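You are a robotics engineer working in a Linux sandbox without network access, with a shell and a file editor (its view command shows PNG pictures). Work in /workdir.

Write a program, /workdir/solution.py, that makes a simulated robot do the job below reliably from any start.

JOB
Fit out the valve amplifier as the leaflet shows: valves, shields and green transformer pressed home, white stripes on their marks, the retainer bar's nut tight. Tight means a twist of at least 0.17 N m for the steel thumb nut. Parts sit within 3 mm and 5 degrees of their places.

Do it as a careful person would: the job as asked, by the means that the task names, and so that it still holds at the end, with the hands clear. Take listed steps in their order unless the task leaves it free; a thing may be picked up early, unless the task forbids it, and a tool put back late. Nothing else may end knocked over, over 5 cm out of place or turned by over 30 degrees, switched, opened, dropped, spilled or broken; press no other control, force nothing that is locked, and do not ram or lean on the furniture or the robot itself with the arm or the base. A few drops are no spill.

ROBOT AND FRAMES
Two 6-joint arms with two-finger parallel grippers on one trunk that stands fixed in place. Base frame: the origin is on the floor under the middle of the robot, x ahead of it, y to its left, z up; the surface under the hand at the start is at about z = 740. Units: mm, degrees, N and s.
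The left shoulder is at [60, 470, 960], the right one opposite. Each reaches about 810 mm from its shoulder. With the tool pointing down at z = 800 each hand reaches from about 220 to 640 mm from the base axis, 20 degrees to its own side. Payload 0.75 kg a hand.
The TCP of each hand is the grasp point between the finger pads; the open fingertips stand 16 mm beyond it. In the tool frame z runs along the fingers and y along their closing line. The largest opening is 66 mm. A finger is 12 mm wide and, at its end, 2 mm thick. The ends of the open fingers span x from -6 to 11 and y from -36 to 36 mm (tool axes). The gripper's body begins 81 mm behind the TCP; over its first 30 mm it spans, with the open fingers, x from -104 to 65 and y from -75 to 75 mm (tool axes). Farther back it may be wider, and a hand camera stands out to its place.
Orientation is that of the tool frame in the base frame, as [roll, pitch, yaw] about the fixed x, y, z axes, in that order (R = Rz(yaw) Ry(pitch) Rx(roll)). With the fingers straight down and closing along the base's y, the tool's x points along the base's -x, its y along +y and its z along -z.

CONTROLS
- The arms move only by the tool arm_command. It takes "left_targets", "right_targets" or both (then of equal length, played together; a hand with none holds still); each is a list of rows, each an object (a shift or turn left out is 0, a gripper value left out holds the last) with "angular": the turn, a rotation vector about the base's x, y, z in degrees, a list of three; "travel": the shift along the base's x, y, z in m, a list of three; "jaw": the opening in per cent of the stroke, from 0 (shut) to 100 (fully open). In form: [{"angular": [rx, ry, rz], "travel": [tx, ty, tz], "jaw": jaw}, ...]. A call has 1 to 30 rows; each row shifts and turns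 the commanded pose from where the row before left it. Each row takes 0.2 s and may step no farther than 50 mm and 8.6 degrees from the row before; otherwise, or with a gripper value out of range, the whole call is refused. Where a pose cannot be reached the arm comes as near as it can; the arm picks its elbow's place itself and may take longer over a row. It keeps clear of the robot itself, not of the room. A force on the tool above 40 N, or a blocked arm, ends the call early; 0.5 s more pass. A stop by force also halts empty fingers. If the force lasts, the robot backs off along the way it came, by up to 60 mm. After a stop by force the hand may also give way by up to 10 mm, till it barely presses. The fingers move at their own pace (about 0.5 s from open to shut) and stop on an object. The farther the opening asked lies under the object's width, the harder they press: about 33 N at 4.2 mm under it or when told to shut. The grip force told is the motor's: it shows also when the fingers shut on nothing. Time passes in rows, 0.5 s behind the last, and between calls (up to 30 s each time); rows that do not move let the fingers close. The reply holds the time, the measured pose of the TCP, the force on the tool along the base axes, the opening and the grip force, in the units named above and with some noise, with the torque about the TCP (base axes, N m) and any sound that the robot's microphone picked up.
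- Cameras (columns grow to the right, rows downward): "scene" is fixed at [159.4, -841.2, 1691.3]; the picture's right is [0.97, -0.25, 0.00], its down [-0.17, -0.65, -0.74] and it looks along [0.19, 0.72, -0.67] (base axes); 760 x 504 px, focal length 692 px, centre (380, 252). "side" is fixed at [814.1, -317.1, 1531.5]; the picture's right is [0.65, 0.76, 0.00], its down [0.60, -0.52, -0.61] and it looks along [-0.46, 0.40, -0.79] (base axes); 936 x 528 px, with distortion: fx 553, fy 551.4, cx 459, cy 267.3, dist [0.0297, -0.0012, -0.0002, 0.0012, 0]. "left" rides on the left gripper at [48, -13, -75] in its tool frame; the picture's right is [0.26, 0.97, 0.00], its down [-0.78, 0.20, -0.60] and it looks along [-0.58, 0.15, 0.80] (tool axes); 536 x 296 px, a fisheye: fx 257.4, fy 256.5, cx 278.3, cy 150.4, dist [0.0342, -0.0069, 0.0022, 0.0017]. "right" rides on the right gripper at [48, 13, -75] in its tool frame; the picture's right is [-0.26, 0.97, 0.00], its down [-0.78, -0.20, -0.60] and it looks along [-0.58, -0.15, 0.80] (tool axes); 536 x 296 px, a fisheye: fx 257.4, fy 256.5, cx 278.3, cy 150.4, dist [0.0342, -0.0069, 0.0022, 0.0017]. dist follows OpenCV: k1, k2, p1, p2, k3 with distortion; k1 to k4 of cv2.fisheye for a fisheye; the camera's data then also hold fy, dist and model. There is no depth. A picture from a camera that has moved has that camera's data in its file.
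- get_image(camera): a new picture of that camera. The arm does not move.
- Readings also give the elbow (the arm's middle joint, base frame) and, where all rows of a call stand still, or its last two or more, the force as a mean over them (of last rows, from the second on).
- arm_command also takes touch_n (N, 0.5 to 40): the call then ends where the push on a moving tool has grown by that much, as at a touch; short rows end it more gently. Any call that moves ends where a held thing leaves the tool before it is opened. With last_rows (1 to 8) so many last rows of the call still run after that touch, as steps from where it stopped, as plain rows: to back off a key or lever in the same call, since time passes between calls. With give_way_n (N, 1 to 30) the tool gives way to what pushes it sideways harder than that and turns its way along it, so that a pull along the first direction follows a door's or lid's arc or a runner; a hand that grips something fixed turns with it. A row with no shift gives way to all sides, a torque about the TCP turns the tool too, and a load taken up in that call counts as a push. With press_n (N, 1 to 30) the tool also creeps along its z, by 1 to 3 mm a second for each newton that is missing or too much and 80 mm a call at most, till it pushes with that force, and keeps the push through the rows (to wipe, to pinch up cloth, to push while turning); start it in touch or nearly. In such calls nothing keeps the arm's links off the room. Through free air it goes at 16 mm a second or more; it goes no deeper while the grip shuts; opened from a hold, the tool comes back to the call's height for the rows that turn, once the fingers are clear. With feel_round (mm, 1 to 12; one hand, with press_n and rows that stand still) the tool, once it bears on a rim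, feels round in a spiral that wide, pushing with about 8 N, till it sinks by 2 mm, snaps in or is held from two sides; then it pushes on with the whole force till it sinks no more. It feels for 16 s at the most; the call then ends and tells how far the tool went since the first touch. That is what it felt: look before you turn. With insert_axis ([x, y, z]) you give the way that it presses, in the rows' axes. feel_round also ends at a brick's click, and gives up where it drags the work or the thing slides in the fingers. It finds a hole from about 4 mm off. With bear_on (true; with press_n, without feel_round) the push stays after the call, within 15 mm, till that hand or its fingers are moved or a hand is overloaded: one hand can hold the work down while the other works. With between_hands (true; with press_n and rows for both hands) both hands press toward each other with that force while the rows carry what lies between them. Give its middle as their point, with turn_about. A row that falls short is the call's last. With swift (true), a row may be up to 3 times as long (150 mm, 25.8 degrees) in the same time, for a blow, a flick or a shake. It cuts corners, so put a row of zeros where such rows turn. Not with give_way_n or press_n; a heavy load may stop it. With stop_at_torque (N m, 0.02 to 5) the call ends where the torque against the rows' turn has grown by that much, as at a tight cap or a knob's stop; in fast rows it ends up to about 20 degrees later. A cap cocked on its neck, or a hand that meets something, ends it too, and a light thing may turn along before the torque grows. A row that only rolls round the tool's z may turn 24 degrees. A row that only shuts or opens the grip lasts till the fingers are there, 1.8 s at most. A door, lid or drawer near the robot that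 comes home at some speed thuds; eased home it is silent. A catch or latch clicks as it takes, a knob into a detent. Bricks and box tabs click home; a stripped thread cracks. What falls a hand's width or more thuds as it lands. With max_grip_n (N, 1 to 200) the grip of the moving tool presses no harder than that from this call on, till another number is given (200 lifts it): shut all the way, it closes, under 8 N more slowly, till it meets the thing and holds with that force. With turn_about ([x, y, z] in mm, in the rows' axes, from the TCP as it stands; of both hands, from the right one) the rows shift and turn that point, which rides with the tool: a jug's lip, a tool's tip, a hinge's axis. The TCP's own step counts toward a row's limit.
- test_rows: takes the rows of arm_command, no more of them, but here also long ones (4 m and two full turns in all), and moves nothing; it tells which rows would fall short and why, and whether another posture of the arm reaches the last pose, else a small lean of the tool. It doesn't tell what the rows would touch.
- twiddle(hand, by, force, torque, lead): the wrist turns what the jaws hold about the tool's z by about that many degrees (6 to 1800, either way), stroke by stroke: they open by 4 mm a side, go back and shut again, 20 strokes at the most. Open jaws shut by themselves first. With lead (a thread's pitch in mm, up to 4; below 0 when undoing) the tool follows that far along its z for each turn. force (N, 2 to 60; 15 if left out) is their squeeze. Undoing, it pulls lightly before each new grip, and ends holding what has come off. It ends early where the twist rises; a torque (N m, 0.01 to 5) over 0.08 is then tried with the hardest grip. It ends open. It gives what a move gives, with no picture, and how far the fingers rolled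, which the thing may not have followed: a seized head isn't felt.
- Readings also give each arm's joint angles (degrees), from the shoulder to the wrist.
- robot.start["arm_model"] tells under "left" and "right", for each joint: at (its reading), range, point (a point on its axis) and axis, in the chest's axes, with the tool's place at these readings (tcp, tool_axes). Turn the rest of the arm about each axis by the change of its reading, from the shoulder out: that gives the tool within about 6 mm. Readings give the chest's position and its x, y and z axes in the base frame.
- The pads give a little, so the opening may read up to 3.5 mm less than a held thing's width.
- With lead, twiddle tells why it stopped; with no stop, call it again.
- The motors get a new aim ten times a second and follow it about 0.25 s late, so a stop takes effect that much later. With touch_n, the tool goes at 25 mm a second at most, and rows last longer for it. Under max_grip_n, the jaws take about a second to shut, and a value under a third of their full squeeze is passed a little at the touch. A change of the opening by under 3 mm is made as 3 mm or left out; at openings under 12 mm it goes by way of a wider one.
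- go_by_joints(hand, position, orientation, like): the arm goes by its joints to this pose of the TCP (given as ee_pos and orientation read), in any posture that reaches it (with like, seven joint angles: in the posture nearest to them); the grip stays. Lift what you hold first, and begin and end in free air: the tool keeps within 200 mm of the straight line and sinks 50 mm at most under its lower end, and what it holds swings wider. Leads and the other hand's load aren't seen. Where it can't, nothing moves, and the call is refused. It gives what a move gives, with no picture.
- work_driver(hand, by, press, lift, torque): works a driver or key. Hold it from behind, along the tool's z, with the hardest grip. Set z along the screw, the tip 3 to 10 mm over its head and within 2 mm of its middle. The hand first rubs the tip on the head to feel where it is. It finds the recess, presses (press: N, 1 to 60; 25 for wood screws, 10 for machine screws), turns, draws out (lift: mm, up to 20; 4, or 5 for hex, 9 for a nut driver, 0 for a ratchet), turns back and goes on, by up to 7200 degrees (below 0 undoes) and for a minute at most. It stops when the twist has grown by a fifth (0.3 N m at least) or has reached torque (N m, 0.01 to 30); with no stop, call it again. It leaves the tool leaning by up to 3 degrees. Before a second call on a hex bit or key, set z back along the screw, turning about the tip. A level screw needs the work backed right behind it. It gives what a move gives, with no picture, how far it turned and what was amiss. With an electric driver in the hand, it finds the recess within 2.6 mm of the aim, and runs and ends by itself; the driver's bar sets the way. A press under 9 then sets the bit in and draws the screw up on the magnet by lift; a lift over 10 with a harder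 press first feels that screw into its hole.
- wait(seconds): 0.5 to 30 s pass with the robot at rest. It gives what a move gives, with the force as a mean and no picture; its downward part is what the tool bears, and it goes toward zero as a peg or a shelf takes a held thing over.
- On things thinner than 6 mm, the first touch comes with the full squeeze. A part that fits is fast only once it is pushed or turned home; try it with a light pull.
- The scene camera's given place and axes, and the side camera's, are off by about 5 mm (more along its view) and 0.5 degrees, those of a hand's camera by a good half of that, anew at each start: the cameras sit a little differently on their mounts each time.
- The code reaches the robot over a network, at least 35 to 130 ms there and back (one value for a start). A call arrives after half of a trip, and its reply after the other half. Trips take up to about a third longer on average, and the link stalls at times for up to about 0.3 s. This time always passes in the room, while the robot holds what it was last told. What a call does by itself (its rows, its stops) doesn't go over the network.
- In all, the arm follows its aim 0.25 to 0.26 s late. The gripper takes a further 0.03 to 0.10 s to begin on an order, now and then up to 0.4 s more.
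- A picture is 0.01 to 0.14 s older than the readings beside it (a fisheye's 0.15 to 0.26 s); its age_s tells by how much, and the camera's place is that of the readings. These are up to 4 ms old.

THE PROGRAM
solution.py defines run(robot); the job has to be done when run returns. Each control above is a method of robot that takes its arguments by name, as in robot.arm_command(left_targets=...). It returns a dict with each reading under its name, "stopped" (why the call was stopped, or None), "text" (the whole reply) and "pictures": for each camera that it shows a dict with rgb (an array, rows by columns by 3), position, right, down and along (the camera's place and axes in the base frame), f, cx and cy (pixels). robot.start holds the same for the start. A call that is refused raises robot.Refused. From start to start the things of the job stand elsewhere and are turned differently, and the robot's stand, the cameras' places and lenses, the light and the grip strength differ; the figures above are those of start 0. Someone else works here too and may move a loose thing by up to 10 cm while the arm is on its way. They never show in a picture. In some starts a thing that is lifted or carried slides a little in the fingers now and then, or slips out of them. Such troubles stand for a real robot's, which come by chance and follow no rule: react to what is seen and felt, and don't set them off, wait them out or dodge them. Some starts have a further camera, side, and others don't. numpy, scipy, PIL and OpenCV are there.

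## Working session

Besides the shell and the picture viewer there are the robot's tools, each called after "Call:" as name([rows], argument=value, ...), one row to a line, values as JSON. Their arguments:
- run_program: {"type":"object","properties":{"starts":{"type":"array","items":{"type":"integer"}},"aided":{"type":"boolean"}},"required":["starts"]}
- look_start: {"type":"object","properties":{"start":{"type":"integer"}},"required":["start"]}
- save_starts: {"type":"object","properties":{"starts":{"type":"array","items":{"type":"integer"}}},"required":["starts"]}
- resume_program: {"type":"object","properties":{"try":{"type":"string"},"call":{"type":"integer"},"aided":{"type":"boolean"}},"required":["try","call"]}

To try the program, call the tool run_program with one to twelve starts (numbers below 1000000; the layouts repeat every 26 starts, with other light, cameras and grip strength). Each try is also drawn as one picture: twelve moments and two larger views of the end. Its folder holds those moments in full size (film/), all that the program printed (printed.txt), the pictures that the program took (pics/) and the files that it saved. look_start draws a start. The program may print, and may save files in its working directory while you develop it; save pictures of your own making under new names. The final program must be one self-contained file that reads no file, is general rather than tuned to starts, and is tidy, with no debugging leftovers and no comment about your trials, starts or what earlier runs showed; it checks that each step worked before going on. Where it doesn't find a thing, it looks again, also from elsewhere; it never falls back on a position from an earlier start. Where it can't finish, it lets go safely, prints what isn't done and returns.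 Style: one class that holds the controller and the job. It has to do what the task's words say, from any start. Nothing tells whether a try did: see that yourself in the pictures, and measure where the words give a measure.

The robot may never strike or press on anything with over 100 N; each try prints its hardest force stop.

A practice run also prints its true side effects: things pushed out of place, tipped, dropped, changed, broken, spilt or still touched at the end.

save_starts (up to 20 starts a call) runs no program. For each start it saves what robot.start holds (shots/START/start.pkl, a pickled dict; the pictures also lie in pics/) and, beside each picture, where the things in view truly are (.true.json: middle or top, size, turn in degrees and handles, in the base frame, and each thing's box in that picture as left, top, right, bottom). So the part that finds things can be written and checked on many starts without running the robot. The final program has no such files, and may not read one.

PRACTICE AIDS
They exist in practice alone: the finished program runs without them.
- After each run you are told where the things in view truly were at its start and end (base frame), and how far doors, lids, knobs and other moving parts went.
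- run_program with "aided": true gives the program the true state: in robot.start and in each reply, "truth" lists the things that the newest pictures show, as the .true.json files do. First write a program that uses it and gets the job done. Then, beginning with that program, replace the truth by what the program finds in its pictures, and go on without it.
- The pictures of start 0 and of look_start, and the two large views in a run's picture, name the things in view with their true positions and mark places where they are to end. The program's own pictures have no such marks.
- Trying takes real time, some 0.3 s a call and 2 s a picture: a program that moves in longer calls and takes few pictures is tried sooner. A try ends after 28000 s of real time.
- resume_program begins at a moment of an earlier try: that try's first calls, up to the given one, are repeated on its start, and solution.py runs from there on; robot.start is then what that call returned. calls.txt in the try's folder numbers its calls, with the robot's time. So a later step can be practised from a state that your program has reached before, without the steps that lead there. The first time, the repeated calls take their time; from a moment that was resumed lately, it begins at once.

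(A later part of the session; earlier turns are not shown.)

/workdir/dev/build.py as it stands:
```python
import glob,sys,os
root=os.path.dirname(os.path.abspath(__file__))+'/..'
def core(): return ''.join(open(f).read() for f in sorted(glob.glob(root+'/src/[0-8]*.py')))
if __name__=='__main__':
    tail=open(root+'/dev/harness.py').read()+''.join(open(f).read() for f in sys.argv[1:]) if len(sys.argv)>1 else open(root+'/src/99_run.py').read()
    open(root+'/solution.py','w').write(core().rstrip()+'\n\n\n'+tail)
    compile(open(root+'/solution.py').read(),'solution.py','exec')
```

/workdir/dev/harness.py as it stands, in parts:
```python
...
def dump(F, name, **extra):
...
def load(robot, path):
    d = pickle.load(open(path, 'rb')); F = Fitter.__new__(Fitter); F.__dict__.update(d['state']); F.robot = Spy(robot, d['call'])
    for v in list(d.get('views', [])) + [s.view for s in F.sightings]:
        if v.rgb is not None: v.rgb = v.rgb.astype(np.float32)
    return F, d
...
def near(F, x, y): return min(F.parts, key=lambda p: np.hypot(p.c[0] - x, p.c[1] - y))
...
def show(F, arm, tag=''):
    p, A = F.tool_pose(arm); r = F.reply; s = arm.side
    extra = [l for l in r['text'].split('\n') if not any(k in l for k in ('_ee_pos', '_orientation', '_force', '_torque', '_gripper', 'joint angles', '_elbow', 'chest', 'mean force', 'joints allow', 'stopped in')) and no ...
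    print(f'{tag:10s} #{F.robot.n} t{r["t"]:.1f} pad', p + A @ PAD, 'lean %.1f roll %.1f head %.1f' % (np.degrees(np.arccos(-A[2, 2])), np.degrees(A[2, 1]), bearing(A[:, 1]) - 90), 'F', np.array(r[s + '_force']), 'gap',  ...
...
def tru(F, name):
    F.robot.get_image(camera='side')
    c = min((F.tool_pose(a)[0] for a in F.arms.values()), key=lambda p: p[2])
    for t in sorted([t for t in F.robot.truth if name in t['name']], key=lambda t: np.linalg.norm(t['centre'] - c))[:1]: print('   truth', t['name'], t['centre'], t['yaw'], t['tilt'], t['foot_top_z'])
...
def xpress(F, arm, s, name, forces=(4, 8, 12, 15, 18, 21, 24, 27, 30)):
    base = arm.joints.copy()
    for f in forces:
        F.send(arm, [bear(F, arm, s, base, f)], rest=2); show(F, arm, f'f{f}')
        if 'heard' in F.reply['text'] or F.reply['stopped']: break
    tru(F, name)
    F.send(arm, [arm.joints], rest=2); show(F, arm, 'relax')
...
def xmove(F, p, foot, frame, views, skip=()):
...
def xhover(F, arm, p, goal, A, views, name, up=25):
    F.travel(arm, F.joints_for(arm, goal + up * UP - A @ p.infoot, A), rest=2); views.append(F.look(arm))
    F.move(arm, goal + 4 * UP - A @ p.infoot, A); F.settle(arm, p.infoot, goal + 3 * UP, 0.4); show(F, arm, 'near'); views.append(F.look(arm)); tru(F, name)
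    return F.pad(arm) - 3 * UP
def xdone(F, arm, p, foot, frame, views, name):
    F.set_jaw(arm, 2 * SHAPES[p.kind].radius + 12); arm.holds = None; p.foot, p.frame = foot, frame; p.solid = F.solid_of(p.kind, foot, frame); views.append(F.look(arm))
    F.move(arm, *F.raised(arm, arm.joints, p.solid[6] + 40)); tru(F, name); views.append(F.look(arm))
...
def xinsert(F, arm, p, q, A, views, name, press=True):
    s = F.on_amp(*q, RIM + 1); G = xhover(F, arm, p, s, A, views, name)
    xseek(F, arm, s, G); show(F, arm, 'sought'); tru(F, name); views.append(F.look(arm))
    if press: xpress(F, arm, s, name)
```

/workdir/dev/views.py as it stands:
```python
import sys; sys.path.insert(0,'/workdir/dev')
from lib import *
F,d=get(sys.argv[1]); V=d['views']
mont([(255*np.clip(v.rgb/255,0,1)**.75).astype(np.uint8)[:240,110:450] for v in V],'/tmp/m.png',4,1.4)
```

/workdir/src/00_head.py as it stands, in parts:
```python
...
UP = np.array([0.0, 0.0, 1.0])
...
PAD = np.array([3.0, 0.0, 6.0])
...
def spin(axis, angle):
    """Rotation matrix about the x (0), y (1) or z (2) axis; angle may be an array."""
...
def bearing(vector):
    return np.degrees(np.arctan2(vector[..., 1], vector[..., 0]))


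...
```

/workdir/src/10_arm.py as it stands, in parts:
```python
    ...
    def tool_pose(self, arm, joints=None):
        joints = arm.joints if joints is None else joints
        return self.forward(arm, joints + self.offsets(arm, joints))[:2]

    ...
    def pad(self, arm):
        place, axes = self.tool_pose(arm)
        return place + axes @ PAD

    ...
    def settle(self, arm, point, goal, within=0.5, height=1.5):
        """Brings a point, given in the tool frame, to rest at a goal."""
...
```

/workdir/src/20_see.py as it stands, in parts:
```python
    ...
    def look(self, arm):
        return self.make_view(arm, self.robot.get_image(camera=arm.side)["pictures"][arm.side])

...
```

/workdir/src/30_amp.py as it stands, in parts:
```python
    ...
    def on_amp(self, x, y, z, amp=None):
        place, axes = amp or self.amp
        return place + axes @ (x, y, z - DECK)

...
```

Call:
resume_program(try="022_start0", call=219, aided=true)

```text
start 0: the program ran to its end; ended at 347 s after 75 calls; force stops 0; side effects: none; picture: runs/023_start0/film.png
truly, at the start (base frame, mm): valve amplifier middle [461.0, 57.0, 822.0], turned -93.0 degrees; retainer bar middle [317.0, -125.0, 756.0], turned -80.0 degrees; large valve middle [610.0, -66.0, 787.0], turned -35.0 degrees; large valve middle [622.0, -154.0, 787.0], turned 85.0 degrees; small valve middle [604.0, -13.0, 768.0], turned -164.0 degrees; small valve middle [271.0, -24.0, 768.0], turned -52.0 degrees; small valve middle [561.0, -206.0, 768.0], turned 65.0 degrees; green transformer middle [393.0, -161.0, 781.0], turned -65.0 degrees; valve shield middle [309.0, 85.0, 773.0], turned 87.0 degrees; valve shield middle [326.0, 140.0, 773.0], turned -177.0 degrees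; valve shield middle [342.0, 202.0, 773.0], turned 31.0 degrees; steel thumb nut middle [263.0, 230.0, 747.0], turned -92.0 degrees; orange block middle [410.0, 263.0, 765.0], turned -94.0 degrees; short cream block middle [330.0, 263.0, 752.0], turned -90.0 degrees; wooden rest middle [317.0, -125.0, 746.0], turned 10.0 degrees; teal block middle [410.0, 337.0, 777.0], turned -98.0 degrees
truly, at the end (base frame, mm): valve amplifier middle [461.0, 57.0, 822.0], turned -93.0 degrees; retainer bar middle [317.0, -125.0, 756.0], turned -80.0 degrees; large valve middle [311.0, -3.0, 787.0], turned -76.0 degrees; large valve middle [497.0, -19.0, 840.0], turned -100.0 degrees; small valve middle [604.0, -13.0, 768.0], turned -164.0 degrees; small valve middle [418.0, 33.0, 824.0], turned -51.0 degrees; small valve middle [561.0, -206.0, 768.0], turned 65.0 degrees; green transformer middle [415.0, -21.0, 823.0], turned -80.0 degrees; valve shield middle [309.0, 85.0, 773.0], turned 87.0 degrees; valve shield middle [326.0, 140.0, 773.0], turned -177.0 degrees; valve shield middle [342.0, 202.0, 773.0], turned 31.0 degrees; steel thumb nut middle [304.0, 170.0, 747.0], turned -92.0 degrees; wooden rest middle [317.0, -125.0, 746.0], turned 10.0 degrees; valve rack middle [469.0, -132.0, 751.0], turned -90.0 degrees; short cream block middle [330.0, 263.0, 752.0], turned -90.0 degrees; orange block middle [410.0, 263.0, 765.0], turned -94.0 degrees
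 841.0] 150.0 0 [793.0, 888.0]
back       #222 t275.2 pad [492.44 -21.02 851.67] lean 25.0 roll 0.1 head 16.7 F [-15.4 -19.2   1.9] gap 44.0 0.0  
shut       #230 t282.4 pad [492.5  -21.6  851.14] lean 24.5 roll -0.0 head 16.2 F [-2.1 -2.7 -7.5] gap 31.5 33.4  
   truth large valve [498.0, -19.0, 844.0] 149.0 1 [796.0, 892.0]
turned     #232 t285.6 pad [492.56 -21.58 854.32] lean 25.0 roll 0.3 head 74.5 F [-17.5 -14.2  -0.7] gap 31.5 33.1  
   truth large valve [498.0, -19.0, 848.0] -152.0 1 [800.0, 896.0]
   truth large valve [497.0, -19.0, 841.0] -152.0 0 [793.0, 888.0]
back       #236 t290.3 pad [494.09 -23.8  859.1 ] lean 25.1 roll -0.3 head 16.7 F [-19.5 -21.5   2.7] gap 43.0 0.0  
shut       #245 t300.3 pad [492.63 -19.55 851.3 ] lean 25.6 roll 0.4 head 16.2 F [-2.1 -1.6  3.1] gap 31.8 33.5  
   truth large valve [497.0, -17.0, 841.0] -158.0 2 [793.0, 890.0]
turned     #247 t303.5 pad [489.98 -20.73 852.06] lean 25.5 roll 0.2 head 74.3 F [-14.4 -11.5  -0.7] gap 31.5 32.9  
   truth large valve [496.0, -19.0, 842.0] -100.0 2 [794.0, 891.0]
f4         #249 t304.8 pad [490.38 -20.85 850.28] lean 25.4 roll 0.1 head 74.7 F [4.4 4.7 8.6] gap 31.5 32.5  
f8         #250 t305.9 pad [490.37 -21.05 849.78] lean 25.4 roll 0.1 head 74.7 F [11.   9.3 16.2] gap 31.5 32.4  
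f12        #251 t307.1 pad [490.66 -22.12 849.6 ] lean 25.1 roll 0.3 head 74.8 F [-8.2 -6.  16.5] gap 31.5 32.2  
f15        #252 t308.2 pad [491.06 -21.58 848.71] lean 25.2 roll 0.2 head 74.7 F [ 2.4  2.4 19.4] gap 31.5 32.1  heard: snap
   truth large valve [497.0, -20.0, 840.0] -100.0 2 [792.0, 888.0]
relax      #254 t309.7 pad [491.56 -21.29 848.81] lean 25.2 roll 0.3 head 74.6 F [ 2.9  2.3 -0.3] gap 31.5 32.4  
   truth large valve [497.0, -19.0, 840.0] -100.0 0 [792.0, 887.0]
large right merit 10.5 (0, 44) 40.0 62.5 22.5
at         #270 t326.2 pad [606.9  -69.9  785.54] lean 41.0 roll -0.6 head 62.3 F [-7.  -3.5  2.7] gap 49.5 0.0  
shut       #272 t327.7 pad [607.21 -70.13 785.43] lean 40.9 roll -0.4 head 61.9 F [-6.8 -4.2  1.9] gap 31.5 32.8  
near       #284 t342.1 pad [304.74  -4.99 788.77] lean 40.1 roll -0.3 head 21.8 F [-2.4 -3.2  4.6] gap 31.5 32.9  
   truth large valve [311.0, -3.0, 792.0] -77.0 1 [744.0, 840.0]
down       #287 t343.2 pad [305.59  -4.15 784.42] lean 39.8 roll -0.2 head 22.4 F [-3.  -4.5  5.8] gap 31.5 33.1  
   truth large valve [312.0, -3.0, 788.0] -76.0 1 [740.0, 836.0]
   truth large valve [311.0, -3.0, 787.0] -76.0 0 [740.0, 835.0]
dump done call 294 t 347.0
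```

```bash
cd /workdir; cut -c1-220 runs/023_start0/printed.txt | head -24; python3 dev/views.py runs/023_start0/done.pkl
```

```text
0 [(np.float64(10.0), array([60., 60.]), np.int64(1)), (np.float64(20.0), array([ 30., 105.]), np.int64(11)), (np.float64(30.0), array([ 22.5, 112.5]), np.int64(13)), (np.float64(40.0), array([ 30. , 112.5]), np.int64(10
1 [(np.float64(20.0), array([ 30., 105.]), np.int64(11)), (np.float64(30.0), array([ 22.5, 112.5]), np.int64(13)), (np.float64(40.0), array([ 22.5, 112.5]), np.int64(13)), (np.float64(50.0), array([ 30. , 112.5]), np.int
2 [(np.float64(20.0), array([30. , 97.5]), np.int64(10)), (np.float64(30.0), array([ 22.5, 112.5]), np.int64(13)), (np.float64(40.0), array([ 22.5, 112.5]), np.int64(13)), (np.float64(50.0), array([ 22.5, 112.5]), np.int
   truth large valve [497.0, -19.0, 841.0] 150.0 0 [793.0, 888.0]
back       #222 t275.2 pad [492.44 -21.02 851.67] lean 25.0 roll 0.1 head 16.7 F [-15.4 -19.2   1.9] gap 44.0 0.0  
shut       #230 t282.4 pad [492.5  -21.6  851.14] lean 24.5 roll -0.0 head 16.2 F [-2.1 -2.7 -7.5] gap 31.5 33.4  
   truth large valve [498.0, -19.0, 844.0] 149.0 1 [796.0, 892.0]
turned     #232 t285.6 pad [492.56 -21.58 854.32] lean 25.0 roll 0.3 head 74.5 F [-17.5 -14.2  -0.7] gap 31.5 33.1  
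   truth large valve [498.0, -19.0, 848.0] -152.0 1 [800.0, 896.0]
   truth large valve [497.0, -19.0, 841.0] -152.0 0 [793.0, 888.0]
back       #236 t290.3 pad [494.09 -23.8  859.1 ] lean 25.1 roll -0.3 head 16.7 F [-19.5 -21.5   2.7] gap 43.0 0.0  
shut       #245 t300.3 pad [492.63 -19.55 851.3 ] lean 25.6 roll 0.4 head 16.2 F [-2.1 -1.6  3.1] gap 31.8 33.5  
   truth large valve [497.0, -17.0, 841.0] -158.0 2 [793.0, 890.0]
turned     #247 t303.5 pad [489.98 -20.73 852.06] lean 25.5 roll 0.2 head 74.3 F [-14.4 -11.5  -0.7] gap 31.5 32.9  
   truth large valve [496.0, -19.0, 842.0] -100.0 2 [794.0, 891.0]
f4         #249 t304.8 pad [490.38 -20.85 850.28] lean 25.4 roll 0.1 head 74.7 F [4.4 4.7 8.6] gap 31.5 32.5  
f8         #250 t305.9 pad [490.37 -21.05 849.78] lean 25.4 roll 0.1 head 74.7 F [11.   9.3 16.2] gap 31.5 32.4  
f12        #251 t307.1 pad [490.66 -22.12 849.6 ] lean 25.1 roll 0.3 head 74.8 F [-8.2 -6.  16.5] gap 31.5 32.2  
f15        #252 t308.2 pad [491.06 -21.58 848.71] lean 25.2 roll 0.2 head 74.7 F [ 2.4  2.4 19.4] gap 31.5 32.1  heard: snap
   truth large valve [497.0, -20.0, 840.0] -100.0 2 [792.0, 888.0]
relax      #254 t309.7 pad [491.56 -21.29 848.81] lean 25.2 roll 0.3 head 74.6 F [ 2.9  2.3 -0.3] gap 31.5 32.4  
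   truth large valve [497.0, -19.0, 840.0] -100.0 0 [792.0, 887.0]
large right merit 10.5 (0, 44) 40.0 62.5 22.5
at         #270 t326.2 pad [606.9  -69.9  785.54] lean 41.0 roll -0.6 head 62.3 F [-7.  -3.5  2.7] gap 49.5 0.0  
```

View /tmp/m.png

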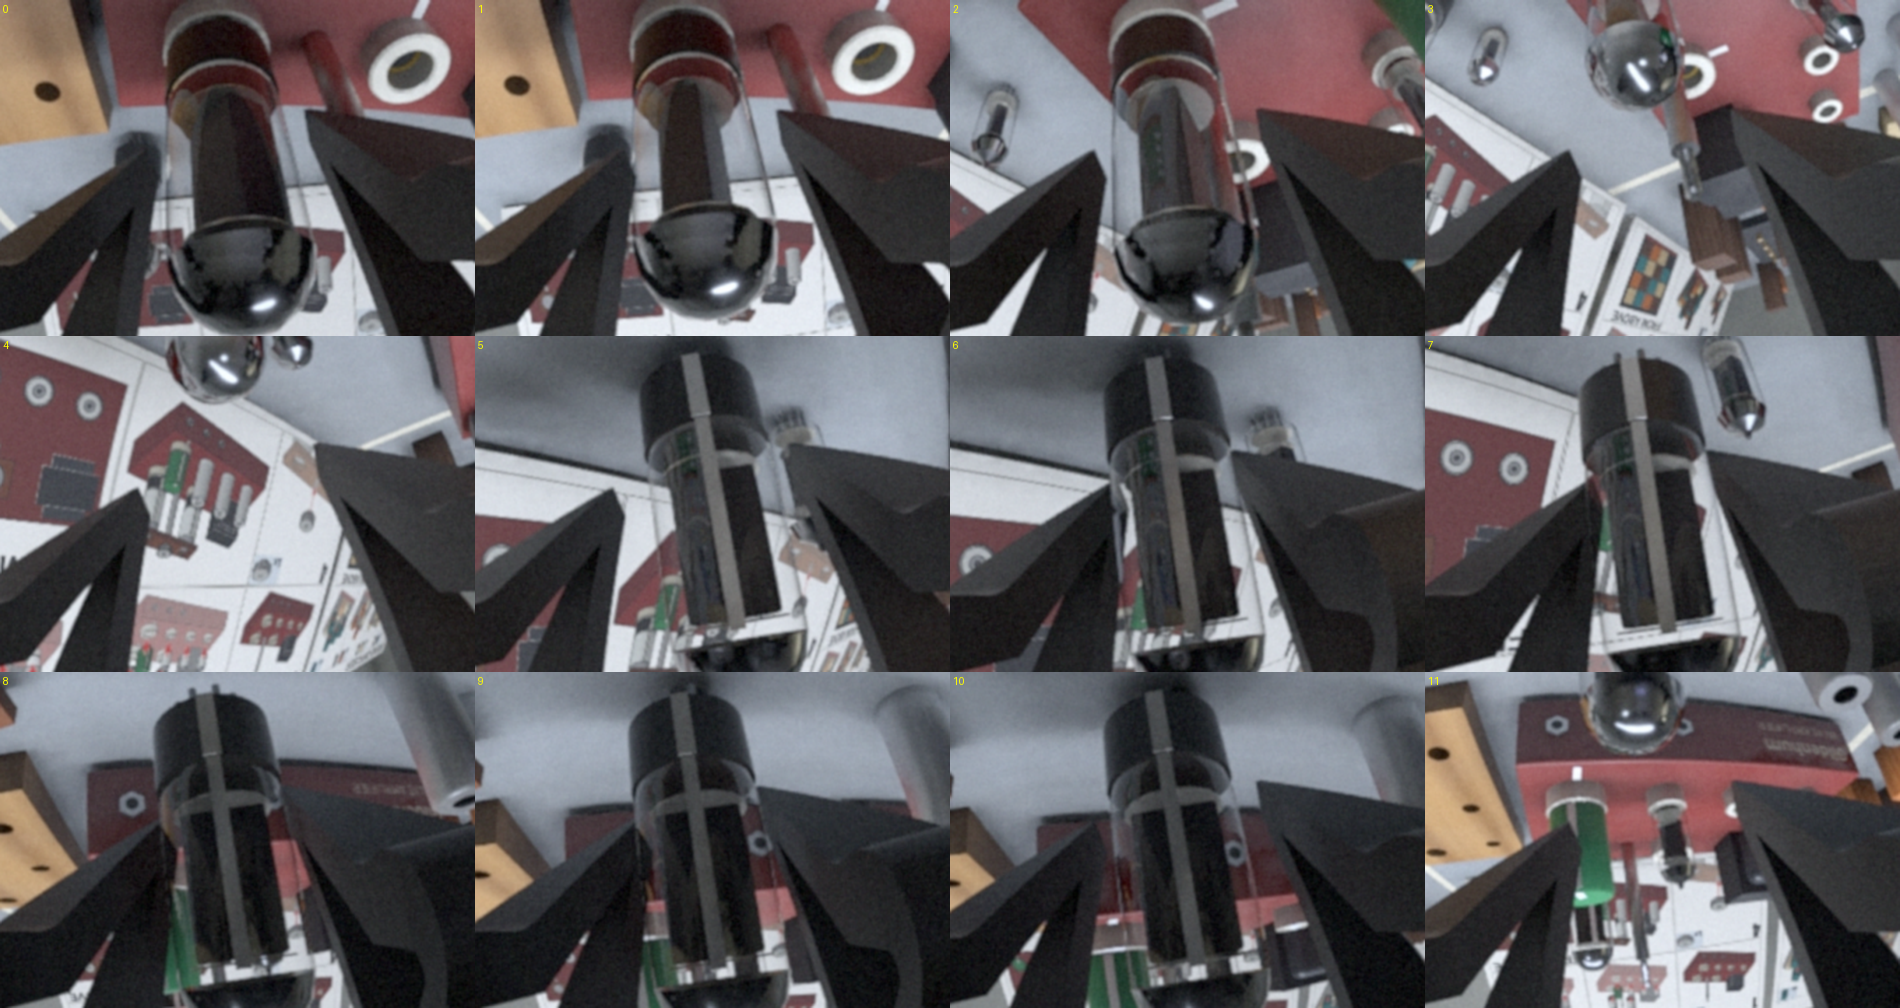

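```bash
cd /workdir; cat > dev/e10.py <<'EOF'
def run(robot):
    F, d = load(robot, '/workdir/runs/023_start0/done.pkl'); views = []
    p = near(F, 610, -66); p.foot += (1, 0, 0); foot = F.on_amp(0, 41, 791.5)
    arm, A = xmove(F, p, foot, np.eye(3), views)
    A = spin(2, -17) @ F.tool_pose(arm)[1]; print('heading', bearing(A[:, 1]) - 90)
    xinsert(F, arm, p, (0, 41), A, views, 'large'); xdone(F, arm, p, foot, np.eye(3), views, 'large')
    p = near(F, 309, 85); foot = F.on_amp(26, -41, 790); sm = near(F, 0, 0)
    arm, A = xmove(F, p, foot, np.eye(3), views, skip=[sm])
    s = F.on_amp(26, -41, 852); G = xhover(F, arm, p, s, A, views, 'shield')
    dump(F, 'shield', views=views, G=G, A=A)
    for z in range(5, 70, 7):
        F.settle(arm, PAD, G - z * UP, 0.7); show(F, arm, f'z{z}'); 
        if z > 30: tru(F, 'shield')
        if F.pad(arm)[2] > G[2] - z + 3: break
    views.append(F.look(arm)); xpress(F, arm, s, 'shield'); xdone(F, arm, p, foot, np.eye(3), views, 'shield')
    dump(F, 'done', views=views)
EOF
python3 dev/build.py dev/e10.py
```

```text
(no output)
```

Call:
resume_program(try="023_start0", call=294, aided=true)

```text
start 0: the program crashed; ended at 380 s after 26 calls; force stops 1, the hardest at 40 N; side effects: va large0 is still touched; va case is still touched; picture: runs/024_start0/film.png
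truly, at the start (base frame, mm): valve amplifier middle [461.0, 57.0, 822.0], turned -93.0 degrees; retainer bar middle [317.0, -125.0, 756.0], turned -80.0 degrees; large valve middle [610.0, -66.0, 787.0], turned -35.0 degrees; large valve middle [622.0, -154.0, 787.0], turned 85.0 degrees; small valve middle [604.0, -13.0, 768.0], turned -164.0 degrees; small valve middle [271.0, -24.0, 768.0], turned -52.0 degrees; small valve middle [561.0, -206.0, 768.0], turned 65.0 degrees; green transformer middle [393.0, -161.0, 781.0], turned -65.0 degrees; valve shield middle [309.0, 85.0, 773.0], turned 87.0 degrees; valve shield middle [326.0, 140.0, 773.0], turned -177.0 degrees; valve shield middle [342.0, 202.0, 773.0], turned 31.0 degrees; steel thumb nut middle [263.0, 230.0, 747.0], turned -92.0 degrees; orange block middle [410.0, 263.0, 765.0], turned -94.0 degrees; short cream block middle [330.0, 263.0, 752.0], turned -90.0 degrees; wooden rest middle [317.0, -125.0, 746.0], turned 10.0 degrees; teal block middle [410.0, 337.0, 777.0], turned -98.0 degrees
truly, at the end (base frame, mm): valve amplifier middle [461.0, 57.0, 822.0], turned -93.0 degrees; retainer bar middle [317.0, -125.0, 756.0], turned -80.0 degrees; large valve middle [503.0, 57.0, 856.0], turned -93.0 degrees; large valve middle [498.0, -19.0, 840.0], turned -100.0 degrees; small valve middle [604.0, -13.0, 768.0], turned -164.0 degrees; small valve middle [418.0, 33.0, 824.0], turned -51.0 degrees; small valve middle [561.0, -206.0, 768.0], turned 65.0 degrees; green transformer middle [415.0, -21.0, 823.0], turned -80.0 degrees; valve shield middle [309.0, 85.0, 773.0], turned 87.0 degrees; valve shield middle [326.0, 140.0, 773.0], turned -177.0 degrees; valve shield middle [342.0,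 202.0, 773.0], turned 31.0 degrees; steel thumb nut middle [304.0, 170.0, 747.0], turned -92.0 degrees; valve rack middle [469.0, -132.0, 751.0], turned -90.0 degrees; tall brown block middle [570.0, 263.0, 790.0], turned -86.0 degrees; orange block middle [490.0, 263.0, 765.0], turned -88.0 degrees; orange block middle [410.0, 263.0, 765.0], turned -94.0 degrees
large left merit 10.9 (0, 57) 20.0 0.0 -82.50000000000001
at         #305 t365.3 pad [305.57  -5.07 796.27] lean 20.4 roll -0.5 head -0.0 F [  2.2 -10.1  -5.6] gap 49.0 0.0  
shut       #307 t366.7 pad [305.66  -4.86 796.77] lean 20.4 roll -0.4 head -0.2 F [ 0.3 -2.2  0. ] gap 31.2 32.9  
heading -17.039078043696804
Traceback (most recent call last):
  File "solution.py", line 965, in run
    xinsert(F, arm, p, (0, 41), A, views, 'large'); xdone(F, arm, p, foot, np.eye(3), views, 'large')
    ~~~~~~~^^^^^^^^^^^^^^^^^^^^^^^^^^^^^^^^^^^^^^^
  File "solution.py", line 957, in xinsert
    s = F.on_amp(*q, RIM + 1); G = xhover(F, arm, p, s, A, views, name)
                                   ~~~~~~^^^^^^^^^^^^^^^^^^^^^^^^^^^^^^
  File "solution.py", line 939, in xhover
    F.move(arm, goal + 4 * UP - A @ p.infoot, A); F.settle(arm, p.infoot, goal + 3 * UP, 0.4); show(F, arm, 'near'); views.append(F.look(arm)); tru(F, name)
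                                                  ~~~~~~~~^^^^^^^^^^^^^^^^^^^^^^^^^^^^^^^^^^^
  File "solution.py", line 274, in settle
    self.nudge(arm, goal, miss * (1, 1, abs(miss[2]) > 0.7 * height))
    ~~~~~~~~~~^^^^^^^^^^^^^^^^^^^^^^^^^^^^^^^^^^^^^^^^^^^^^^^^^^^^^^^
  File "solution.py", line 262, in nudge
    self.follow(arm, [arm.joints + change], rest=rest)
    ~~~~~~~~~~~^^^^^^^^^^^^^^^^^^^^^^^^^^^^^^^^^^^^^^^
  File "solution.py", line 226, in follow
    raise Trouble(f"the {arm.side} arm was stopped: {stopped}")
<run_path>.Trouble: the left arm was stopped: stopped in row 2 (left hand): the force on the tool passed its limit at 40 N (the readings are from after the stop); the commanded pose is now the measured one
```

```bash
cd /workdir; cut -c1-200 runs/024_start0/printed.txt | head -24; python3 dev/views.py runs/024_start0/done.pkl
```

```text
large left merit 10.9 (0, 57) 20.0 0.0 -82.50000000000001
at         #305 t365.3 pad [305.57  -5.07 796.27] lean 20.4 roll -0.5 head -0.0 F [  2.2 -10.1  -5.6] gap 49.0 0.0  
shut       #307 t366.7 pad [305.66  -4.86 796.77] lean 20.4 roll -0.4 head -0.2 F [ 0.3 -2.2  0. ] gap 31.2 32.9  
heading -17.039078043696804
Traceback (most recent call last):
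  File "solution.py", line 965, in run
    xinsert(F, arm, p, (0, 41), A, views, 'large'); xdone(F, arm, p, foot, np.eye(3), views, 'large')
    ~~~~~~~^^^^^^^^^^^^^^^^^^^^^^^^^^^^^^^^^^^^^^^
  File "solution.py", line 957, in xinsert
    s = F.on_amp(*q, RIM + 1); G = xhover(F, arm, p, s, A, views, name)
                                   ~~~~~~^^^^^^^^^^^^^^^^^^^^^^^^^^^^^^
  File "solution.py", line 939, in xhover
    F.move(arm, goal + 4 * UP - A @ p.infoot, A); F.settle(arm, p.infoot, goal + 3 * UP, 0.4); show(F, arm, 'near'); views.append(F.look(arm)); tru(F, name)
                                                  ~~~~~~~~^^^^^^^^^^^^^^^^^^^^^^^^^^^^^^^^^^^
  File "solution.py", line 274, in settle
    self.nudge(arm, goal, miss * (1, 1, abs(miss[2]) > 0.7 * height))
    ~~~~~~~~~~^^^^^^^^^^^^^^^^^^^^^^^^^^^^^^^^^^^^^^^^^^^^^^^^^^^^^^^
  File "solution.py", line 262, in nudge
    self.follow(arm, [arm.joints + change], rest=rest)
  File "/workdir/dev/views.py", line 3, in <module>
    F,d=get(sys.argv[1]); V=d['views']
        ~~~^^^^^^^^^^^^^
  File "/workdir/dev/lib.py", line 23, in get
    F,d=load(Fake({}),path); return F,d
        ~~~~^^^^^^^^^^^^^^^
  File "<string>", line 27, in load
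FileNotFoundError: [Errno 2] No such file or directory: 'runs/024_start0/done.pkl'
```

View /tmp/m.png

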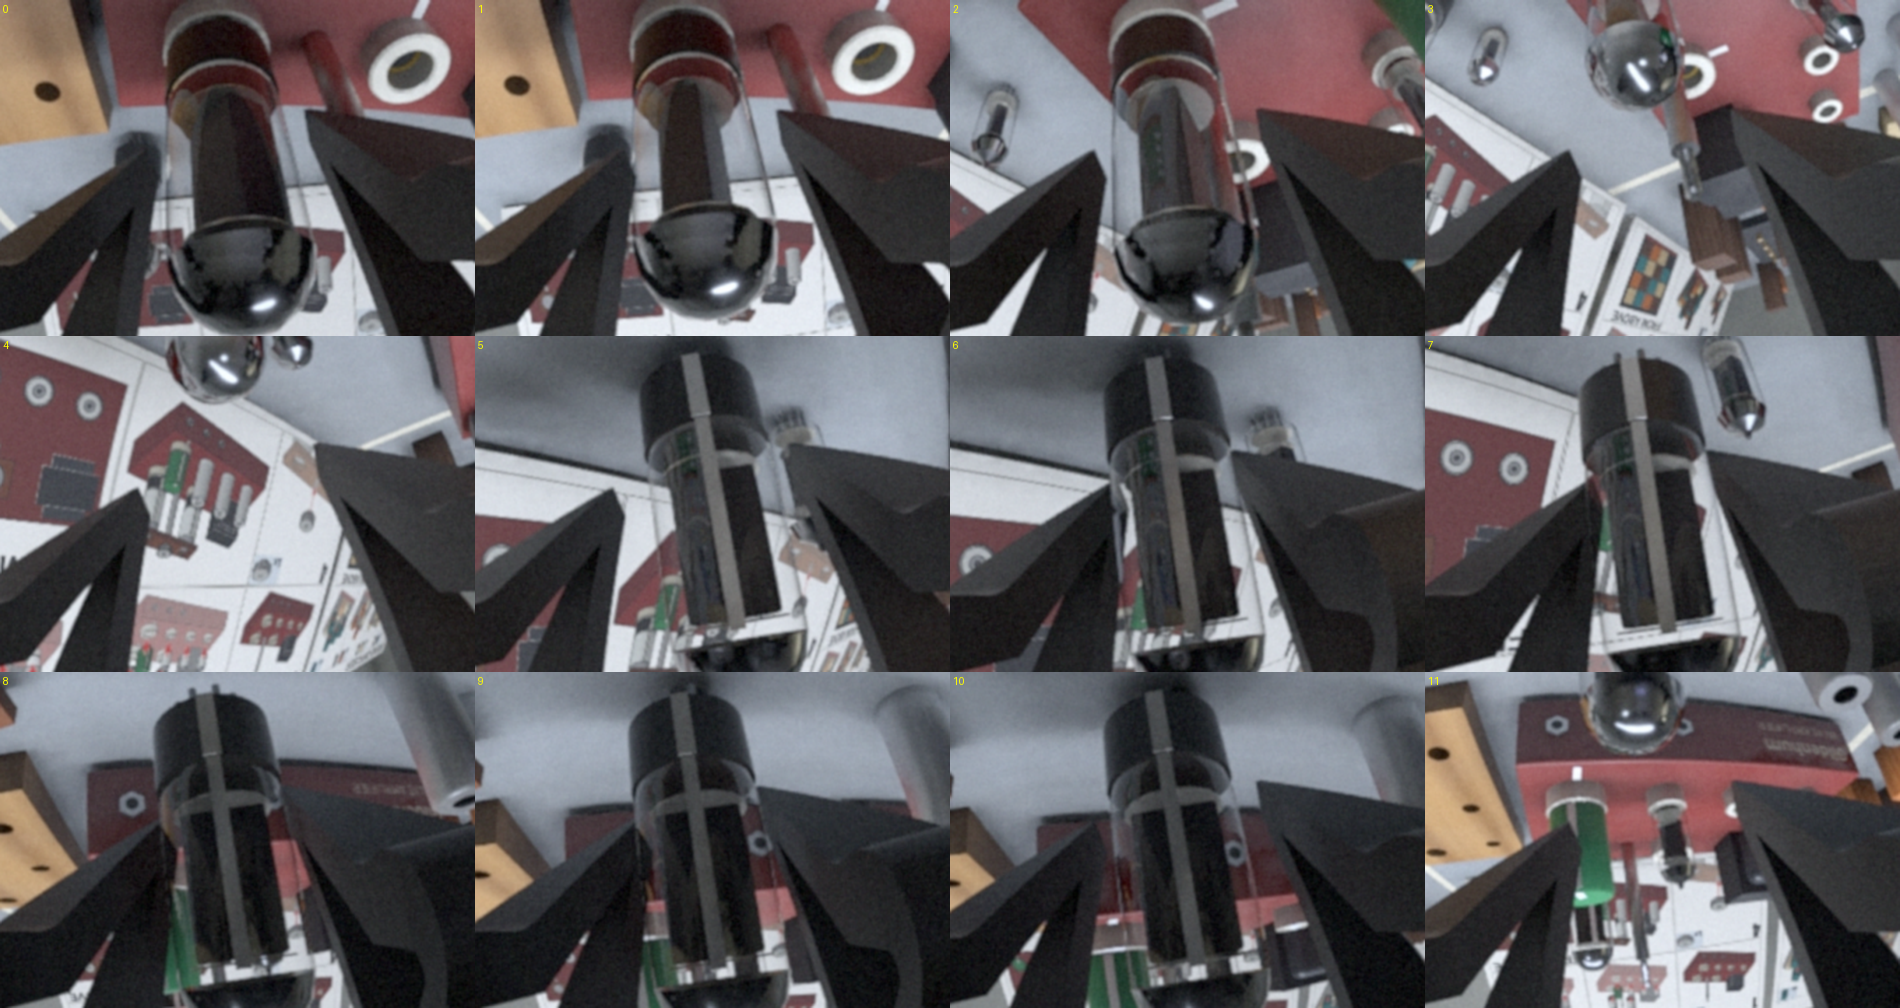

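```bash
cd /workdir; sed -i "/spin(2, -17)/d; s/xinsert(F, arm, p, (0, 41), A, views, 'large')/xinsert(F, arm, p, (0, 41), A, views, 'large', False); xpress(F, arm, foot, 'large', (4, 8))/" dev/e10.py; python3 dev/build.py dev/e10.py
```

```text
(no output)
```

Call:
resume_program(try="023_start0", call=294, aided=true)

```text
start 0: the program ran to its end; ended at 452 s after 106 calls; force stops 0; side effects: none; picture: runs/025_start0/film.png
truly, at the start (base frame, mm): valve amplifier middle [461.0, 57.0, 822.0], turned -93.0 degrees; retainer bar middle [317.0, -125.0, 756.0], turned -80.0 degrees; large valve middle [610.0, -66.0, 787.0], turned -35.0 degrees; large valve middle [622.0, -154.0, 787.0], turned 85.0 degrees; small valve middle [604.0, -13.0, 768.0], turned -164.0 degrees; small valve middle [271.0, -24.0, 768.0], turned -52.0 degrees; small valve middle [561.0, -206.0, 768.0], turned 65.0 degrees; green transformer middle [393.0, -161.0, 781.0], turned -65.0 degrees; valve shield middle [309.0, 85.0, 773.0], turned 87.0 degrees; valve shield middle [326.0, 140.0, 773.0], turned -177.0 degrees; valve shield middle [342.0, 202.0, 773.0], turned 31.0 degrees; steel thumb nut middle [263.0, 230.0, 747.0], turned -92.0 degrees; orange block middle [410.0, 263.0, 765.0], turned -94.0 degrees; short cream block middle [330.0, 263.0, 752.0], turned -90.0 degrees; wooden rest middle [317.0, -125.0, 746.0], turned 10.0 degrees; teal block middle [410.0, 337.0, 777.0], turned -98.0 degrees
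truly, at the end (base frame, mm): valve amplifier middle [461.0, 57.0, 822.0], turned -93.0 degrees; retainer bar middle [317.0, -125.0, 756.0], turned -80.0 degrees; large valve middle [501.0, 55.0, 841.0], turned -158.0 degrees; large valve middle [497.0, -19.0, 840.0], turned -100.0 degrees; small valve middle [604.0, -13.0, 768.0], turned -164.0 degrees; small valve middle [418.0, 33.0, 825.0], turned -55.0 degrees; small valve middle [561.0, -206.0, 768.0], turned 65.0 degrees; green transformer middle [415.0, -21.0, 823.0], turned -80.0 degrees; valve shield middle [418.0, 33.0, 823.0], turned 137.0 degrees; valve shield middle [326.0, 140.0, 773.0], turned -177.0 degrees; valve shield middle [342.0, 202.0, 773.0], turned 31.0 degrees; steel thumb nut middle [304.0, 170.0, 747.0], turned -92.0 degrees; valve rack middle [469.0, -132.0, 751.0], turned -90.0 degrees; orange block middle [410.0, 263.0, 765.0], turned -94.0 degrees; wooden rest middle [317.0, -125.0, 746.0], turned 10.0 degrees; orange block middle [490.0, 263.0, 765.0], turned -88.0 degrees
ad [413.4   31.11 884.19] lean 15.7 roll 0.1 head -75.3 F [ 3.9 -5.5  4.9] gap 27.5 32.6  
z33        #359 t417.8 pad [413.71  30.85 876.29] lean 15.7 roll 0.1 head -75.3 F [ 3.4 -4.2  4.6] gap 27.5 32.9  
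   truth valve shield [417.0, 35.0, 853.0] 128.0 0 [820.0, 886.0]
z40        #361 t419.0 pad [413.84  31.27 870.47] lean 15.9 roll 0.2 head -75.2 F [ 4.  -5.1  6.2] gap 27.5 33.2  
   truth valve shield [417.0, 35.0, 847.0] 128.0 1 [814.0, 880.0]
z47        #363 t420.2 pad [413.99  31.31 862.6 ] lean 15.6 roll 0.1 head -75.4 F [ 4.8 -4.1  5.5] gap 27.5 32.9  
   truth valve shield [417.0, 35.0, 839.0] 127.0 0 [806.0, 872.0]
z54        #371 t427.7 pad [412.45  32.69 852.93] lean 14.7 roll -0.1 head -75.5 F [ 5.4 -4.1 -6. ] gap 27.2 32.1  
   truth valve shield [417.0, 34.0, 829.0] 137.0 3 [796.0, 863.0]
z61        #374 t429.7 pad [413.4   30.71 848.22] lean 15.0 roll 0.1 head -75.7 F [-10.3  12.7   2.1] gap 27.2 31.6  
   truth valve shield [417.0, 33.0, 825.0] 136.0 1 [791.0, 858.0]
z68        #382 t437.3 pad [414.48  30.19 845.97] lean 17.4 roll 0.3 head -74.9 F [ 1.2 -0.8 27.3] gap 27.2 31.4  
   truth valve shield [418.0, 33.0, 823.0] 136.0 1 [790.0, 856.0]
f4         #385 t438.6 pad [414.57  30.27 845.89] lean 17.4 roll 0.2 head -75.0 F [-2.9  4.5 29.4] gap 27.2 31.9  
f8         #386 t439.7 pad [414.32  31.3  845.28] lean 17.1 roll 0.3 head -75.0 F [-12.   16.7  30.9] gap 27.2 31.2  
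f12        #387 t440.9 pad [414.26  31.62 840.73] lean 16.6 roll 0.0 head -75.0 F [-4.3  6.  33.6] gap 27.2 31.3  
f15        #388 t442.1 pad [413.95  32.24 837.04] lean 16.2 roll -0.1 head -75.0 F [-1.6  3.4 36.4] gap 27.2 31.5  
f18        #389 t443.2 pad [412.19  38.33 813.51] lean 13.9 roll -0.5 head -75.2 F [ 4.2 -2.6 23.6] gap 27.8 32.4  
f21        #390 t444.4 pad [411.82  40.42 806.49] lean 13.3 roll -0.9 head -75.1 F [ 7.5 -5.5 23.7] gap 27.2 31.7  
f24        #391 t445.6 pad [411.59  42.89 800.91] lean 12.6 roll -0.9 head -75.7 F [ 8.5 -6.9 27.1] gap 26.0 27.4  
f27        #392 t446.7 pad [411.48  43.22 800.89] lean 12.4 roll -0.8 head -76.0 F [-2.4  5.4 26.5] gap 25.5 26.1  
f30        #393 t447.9 pad [411.6   43.75 800.87] lean 12.4 roll -0.6 head -76.5 F [ 8.7 -5.3 35.8] gap 25.0 30.9  
   truth valve shield [418.0, 33.0, 823.0] 136.0 0 [790.0, 856.0]
relax      #395 t449.1 pad [411.5   43.99 800.94] lean 12.2 roll -0.3 head -76.9 F [-8.5  9.1 19. ] gap 24.8 30.0  
   truth valve shield [418.0, 33.0, 823.0] 137.0 0 [790.0, 856.0]
dump done call 400 t 452.1
```

```bash
cd /workdir; cut -c1-200 runs/025_start0/printed.txt | head -32; python3 dev/views.py runs/025_start0/done.pkl
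```

```text
large left merit 10.9 (0, 57) 20.0 0.0 -82.50000000000001
at         #307 t368.1 pad [304.43  -4.16 798.18] lean 20.2 roll -0.0 head -0.1 F [-1.   3.3  2.1] gap 49.0 0.0  
shut       #309 t369.6 pad [304.3   -3.64 798.07] lean 20.2 roll 0.2 head -0.0 F [-0.9  7.7  2.9] gap 31.2 32.8  
near       #316 t378.4 pad [496.54  53.84 864.52] lean 20.2 roll 0.2 head -82.7 F [ 3.8 -3.9  5.2] gap 31.2 32.9  
   truth large valve [500.0, 53.0, 853.0] -159.0 0 [805.0, 901.0]
   seek [ 0.4  1.5 -5.9]
sought     #319 t379.7 pad [496.92  55.3  855.59] lean 19.6 roll -0.1 head -82.3 F [-9.4  7.8  1.7] gap 31.2 32.9  
   truth large valve [501.0, 55.0, 844.0] -158.0 1 [796.0, 892.0]
f4         #322 t381.0 pad [497.11  55.24 852.27] lean 19.3 roll -0.1 head -82.0 F [ 4.1 -4.   8.3] gap 31.2 32.9  
f8         #323 t382.1 pad [497.13  55.34 852.26] lean 19.3 roll -0.0 head -82.1 F [-8.5  6.7  7.9] gap 31.2 32.7  
   truth large valve [501.0, 55.0, 841.0] -158.0 1 [793.0, 888.0]
relax      #325 t383.4 pad [497.39  54.94 853.67] lean 19.3 roll -0.1 head -81.9 F [-12.1  10.1  -2.8] gap 31.2 32.9  
   truth large valve [501.0, 55.0, 841.0] -158.0 0 [793.0, 888.0]
shield left merit 10.5 (0, 56) 15.0 -115.50000000000001 -75.00000000000003
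at         #336 t396.9 pad [304.47  82.4  796.44] lean 15.1 roll 0.0 head -115.4 F [  9.2 -10.7  -5.7] gap 45.2 0.0  
shut       #338 t398.3 pad [304.89  82.41 796.62] lean 15.1 roll 0.1 head -115.3 F [  7.8 -10.4  -0.8] gap 27.5 33.1  
near       #350 t409.6 pad [413.52  31.13 912.71] lean 15.2 roll -0.1 head -75.3 F [ 9.1 -9.8 -2.8] gap 27.5 32.8  
   truth valve shield [417.0, 35.0, 889.0] 128.0 0 [856.0, 922.0]
dump shield call 352 t 409.6
z5         #355 t413.1 pad [413.58  30.74 904.6 ] lean 15.5 roll -0.0 head -75.2 F [ 2.9 -0.2  4.5] gap 27.5 33.4  
z12        #356 t414.3 pad [413.29  31.06 898.49] lean 15.6 roll 0.1 head -75.3 F [ 3.1 -4.3  5.4] gap 27.5 33.1  
z19        #357 t415.4 pad [413.6   30.6  890.59] lean 15.6 roll 0.1 head -75.3 F [ 3.7 -3.   5.3] gap 27.5 32.8  
z26        #358 t416.6 pad [413.4   31.11 884.19] lean 15.7 roll 0.1 head -75.3 F [ 3.9 -5.5  4.9] gap 27.5 32.6  
z33        #359 t417.8 pad [413.71  30.85 876.29] lean 15.7 roll 0.1 head -75.3 F [ 3.4 -4.2  4.6] gap 27.5 32.9  
   truth valve shield [417.0, 35.0, 853.0] 128.0 0 [820.0, 886.0]
z40        #361 t419.0 pad [413.84  31.27 870.47] lean 15.9 roll 0.2 head -75.2 F [ 4.  -5.1  6.2] gap 27.5 33.2  
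   truth valve shield [417.0, 35.0, 847.0] 128.0 1 [814.0, 880.0]
z47        #363 t420.2 pad [413.99  31.31 862.6 ] lean 15.6 roll 0.1 head -75.4 F [ 4.8 -4.1  5.5] gap 27.5 32.9  
   truth valve shield [417.0, 35.0, 839.0] 127.0 0 [806.0, 872.0]
z54        #371 t427.7 pad [412.45  32.69 852.93] lean 14.7 roll -0.1 head -75.5 F [ 5.4 -4.1 -6. ] gap 27.2 32.1  
   truth valve shield [417.0, 34.0, 829.0] 137.0 3 [796.0, 863.0]
z61        #374 t429.7 pad [413.4   30.71 848.22] lean 15.0 roll 0.1 head -75.7 F [-10.3  12.7   2.1] gap 27.2 31.6  
```

```bash
cd /workdir; ls runs/025_start0; grep -n -i "heard\|snap\|click" runs/025_start0/*.txt | cut -c1-200 | head; tail -45 runs/025_start0/calls.txt | cut -c1-200 | head -30
```

```text
calls.txt
done.pkl
film
film.png
pics
printed.txt
shield.pkl
solution.py
356 414.3 s arm_command
357 415.4 s arm_command
358 416.6 s arm_command
359 417.8 s arm_command
360 417.8 s get_image
361 419.0 s arm_command
362 419.1 s get_image
363 420.2 s arm_command
364 420.3 s get_image
365 421.5 s arm_command
366 422.4 s arm_command
367 423.4 s arm_command
368 424.3 s arm_command
369 425.3 s arm_command
370 426.7 s arm_command
371 427.7 s arm_command
372 427.7 s get_image
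373 428.7 s arm_command
374 429.7 s arm_command
375 429.7 s get_image
376 430.9 s arm_command
377 432.1 s arm_command
378 433.2 s arm_command
379 434.4 s arm_command
380 435.4 s arm_command
381 436.3 s arm_command
382 437.3 s arm_command
383 437.3 s get_image
384 437.4 s get_image
385 438.6 s arm_command
```

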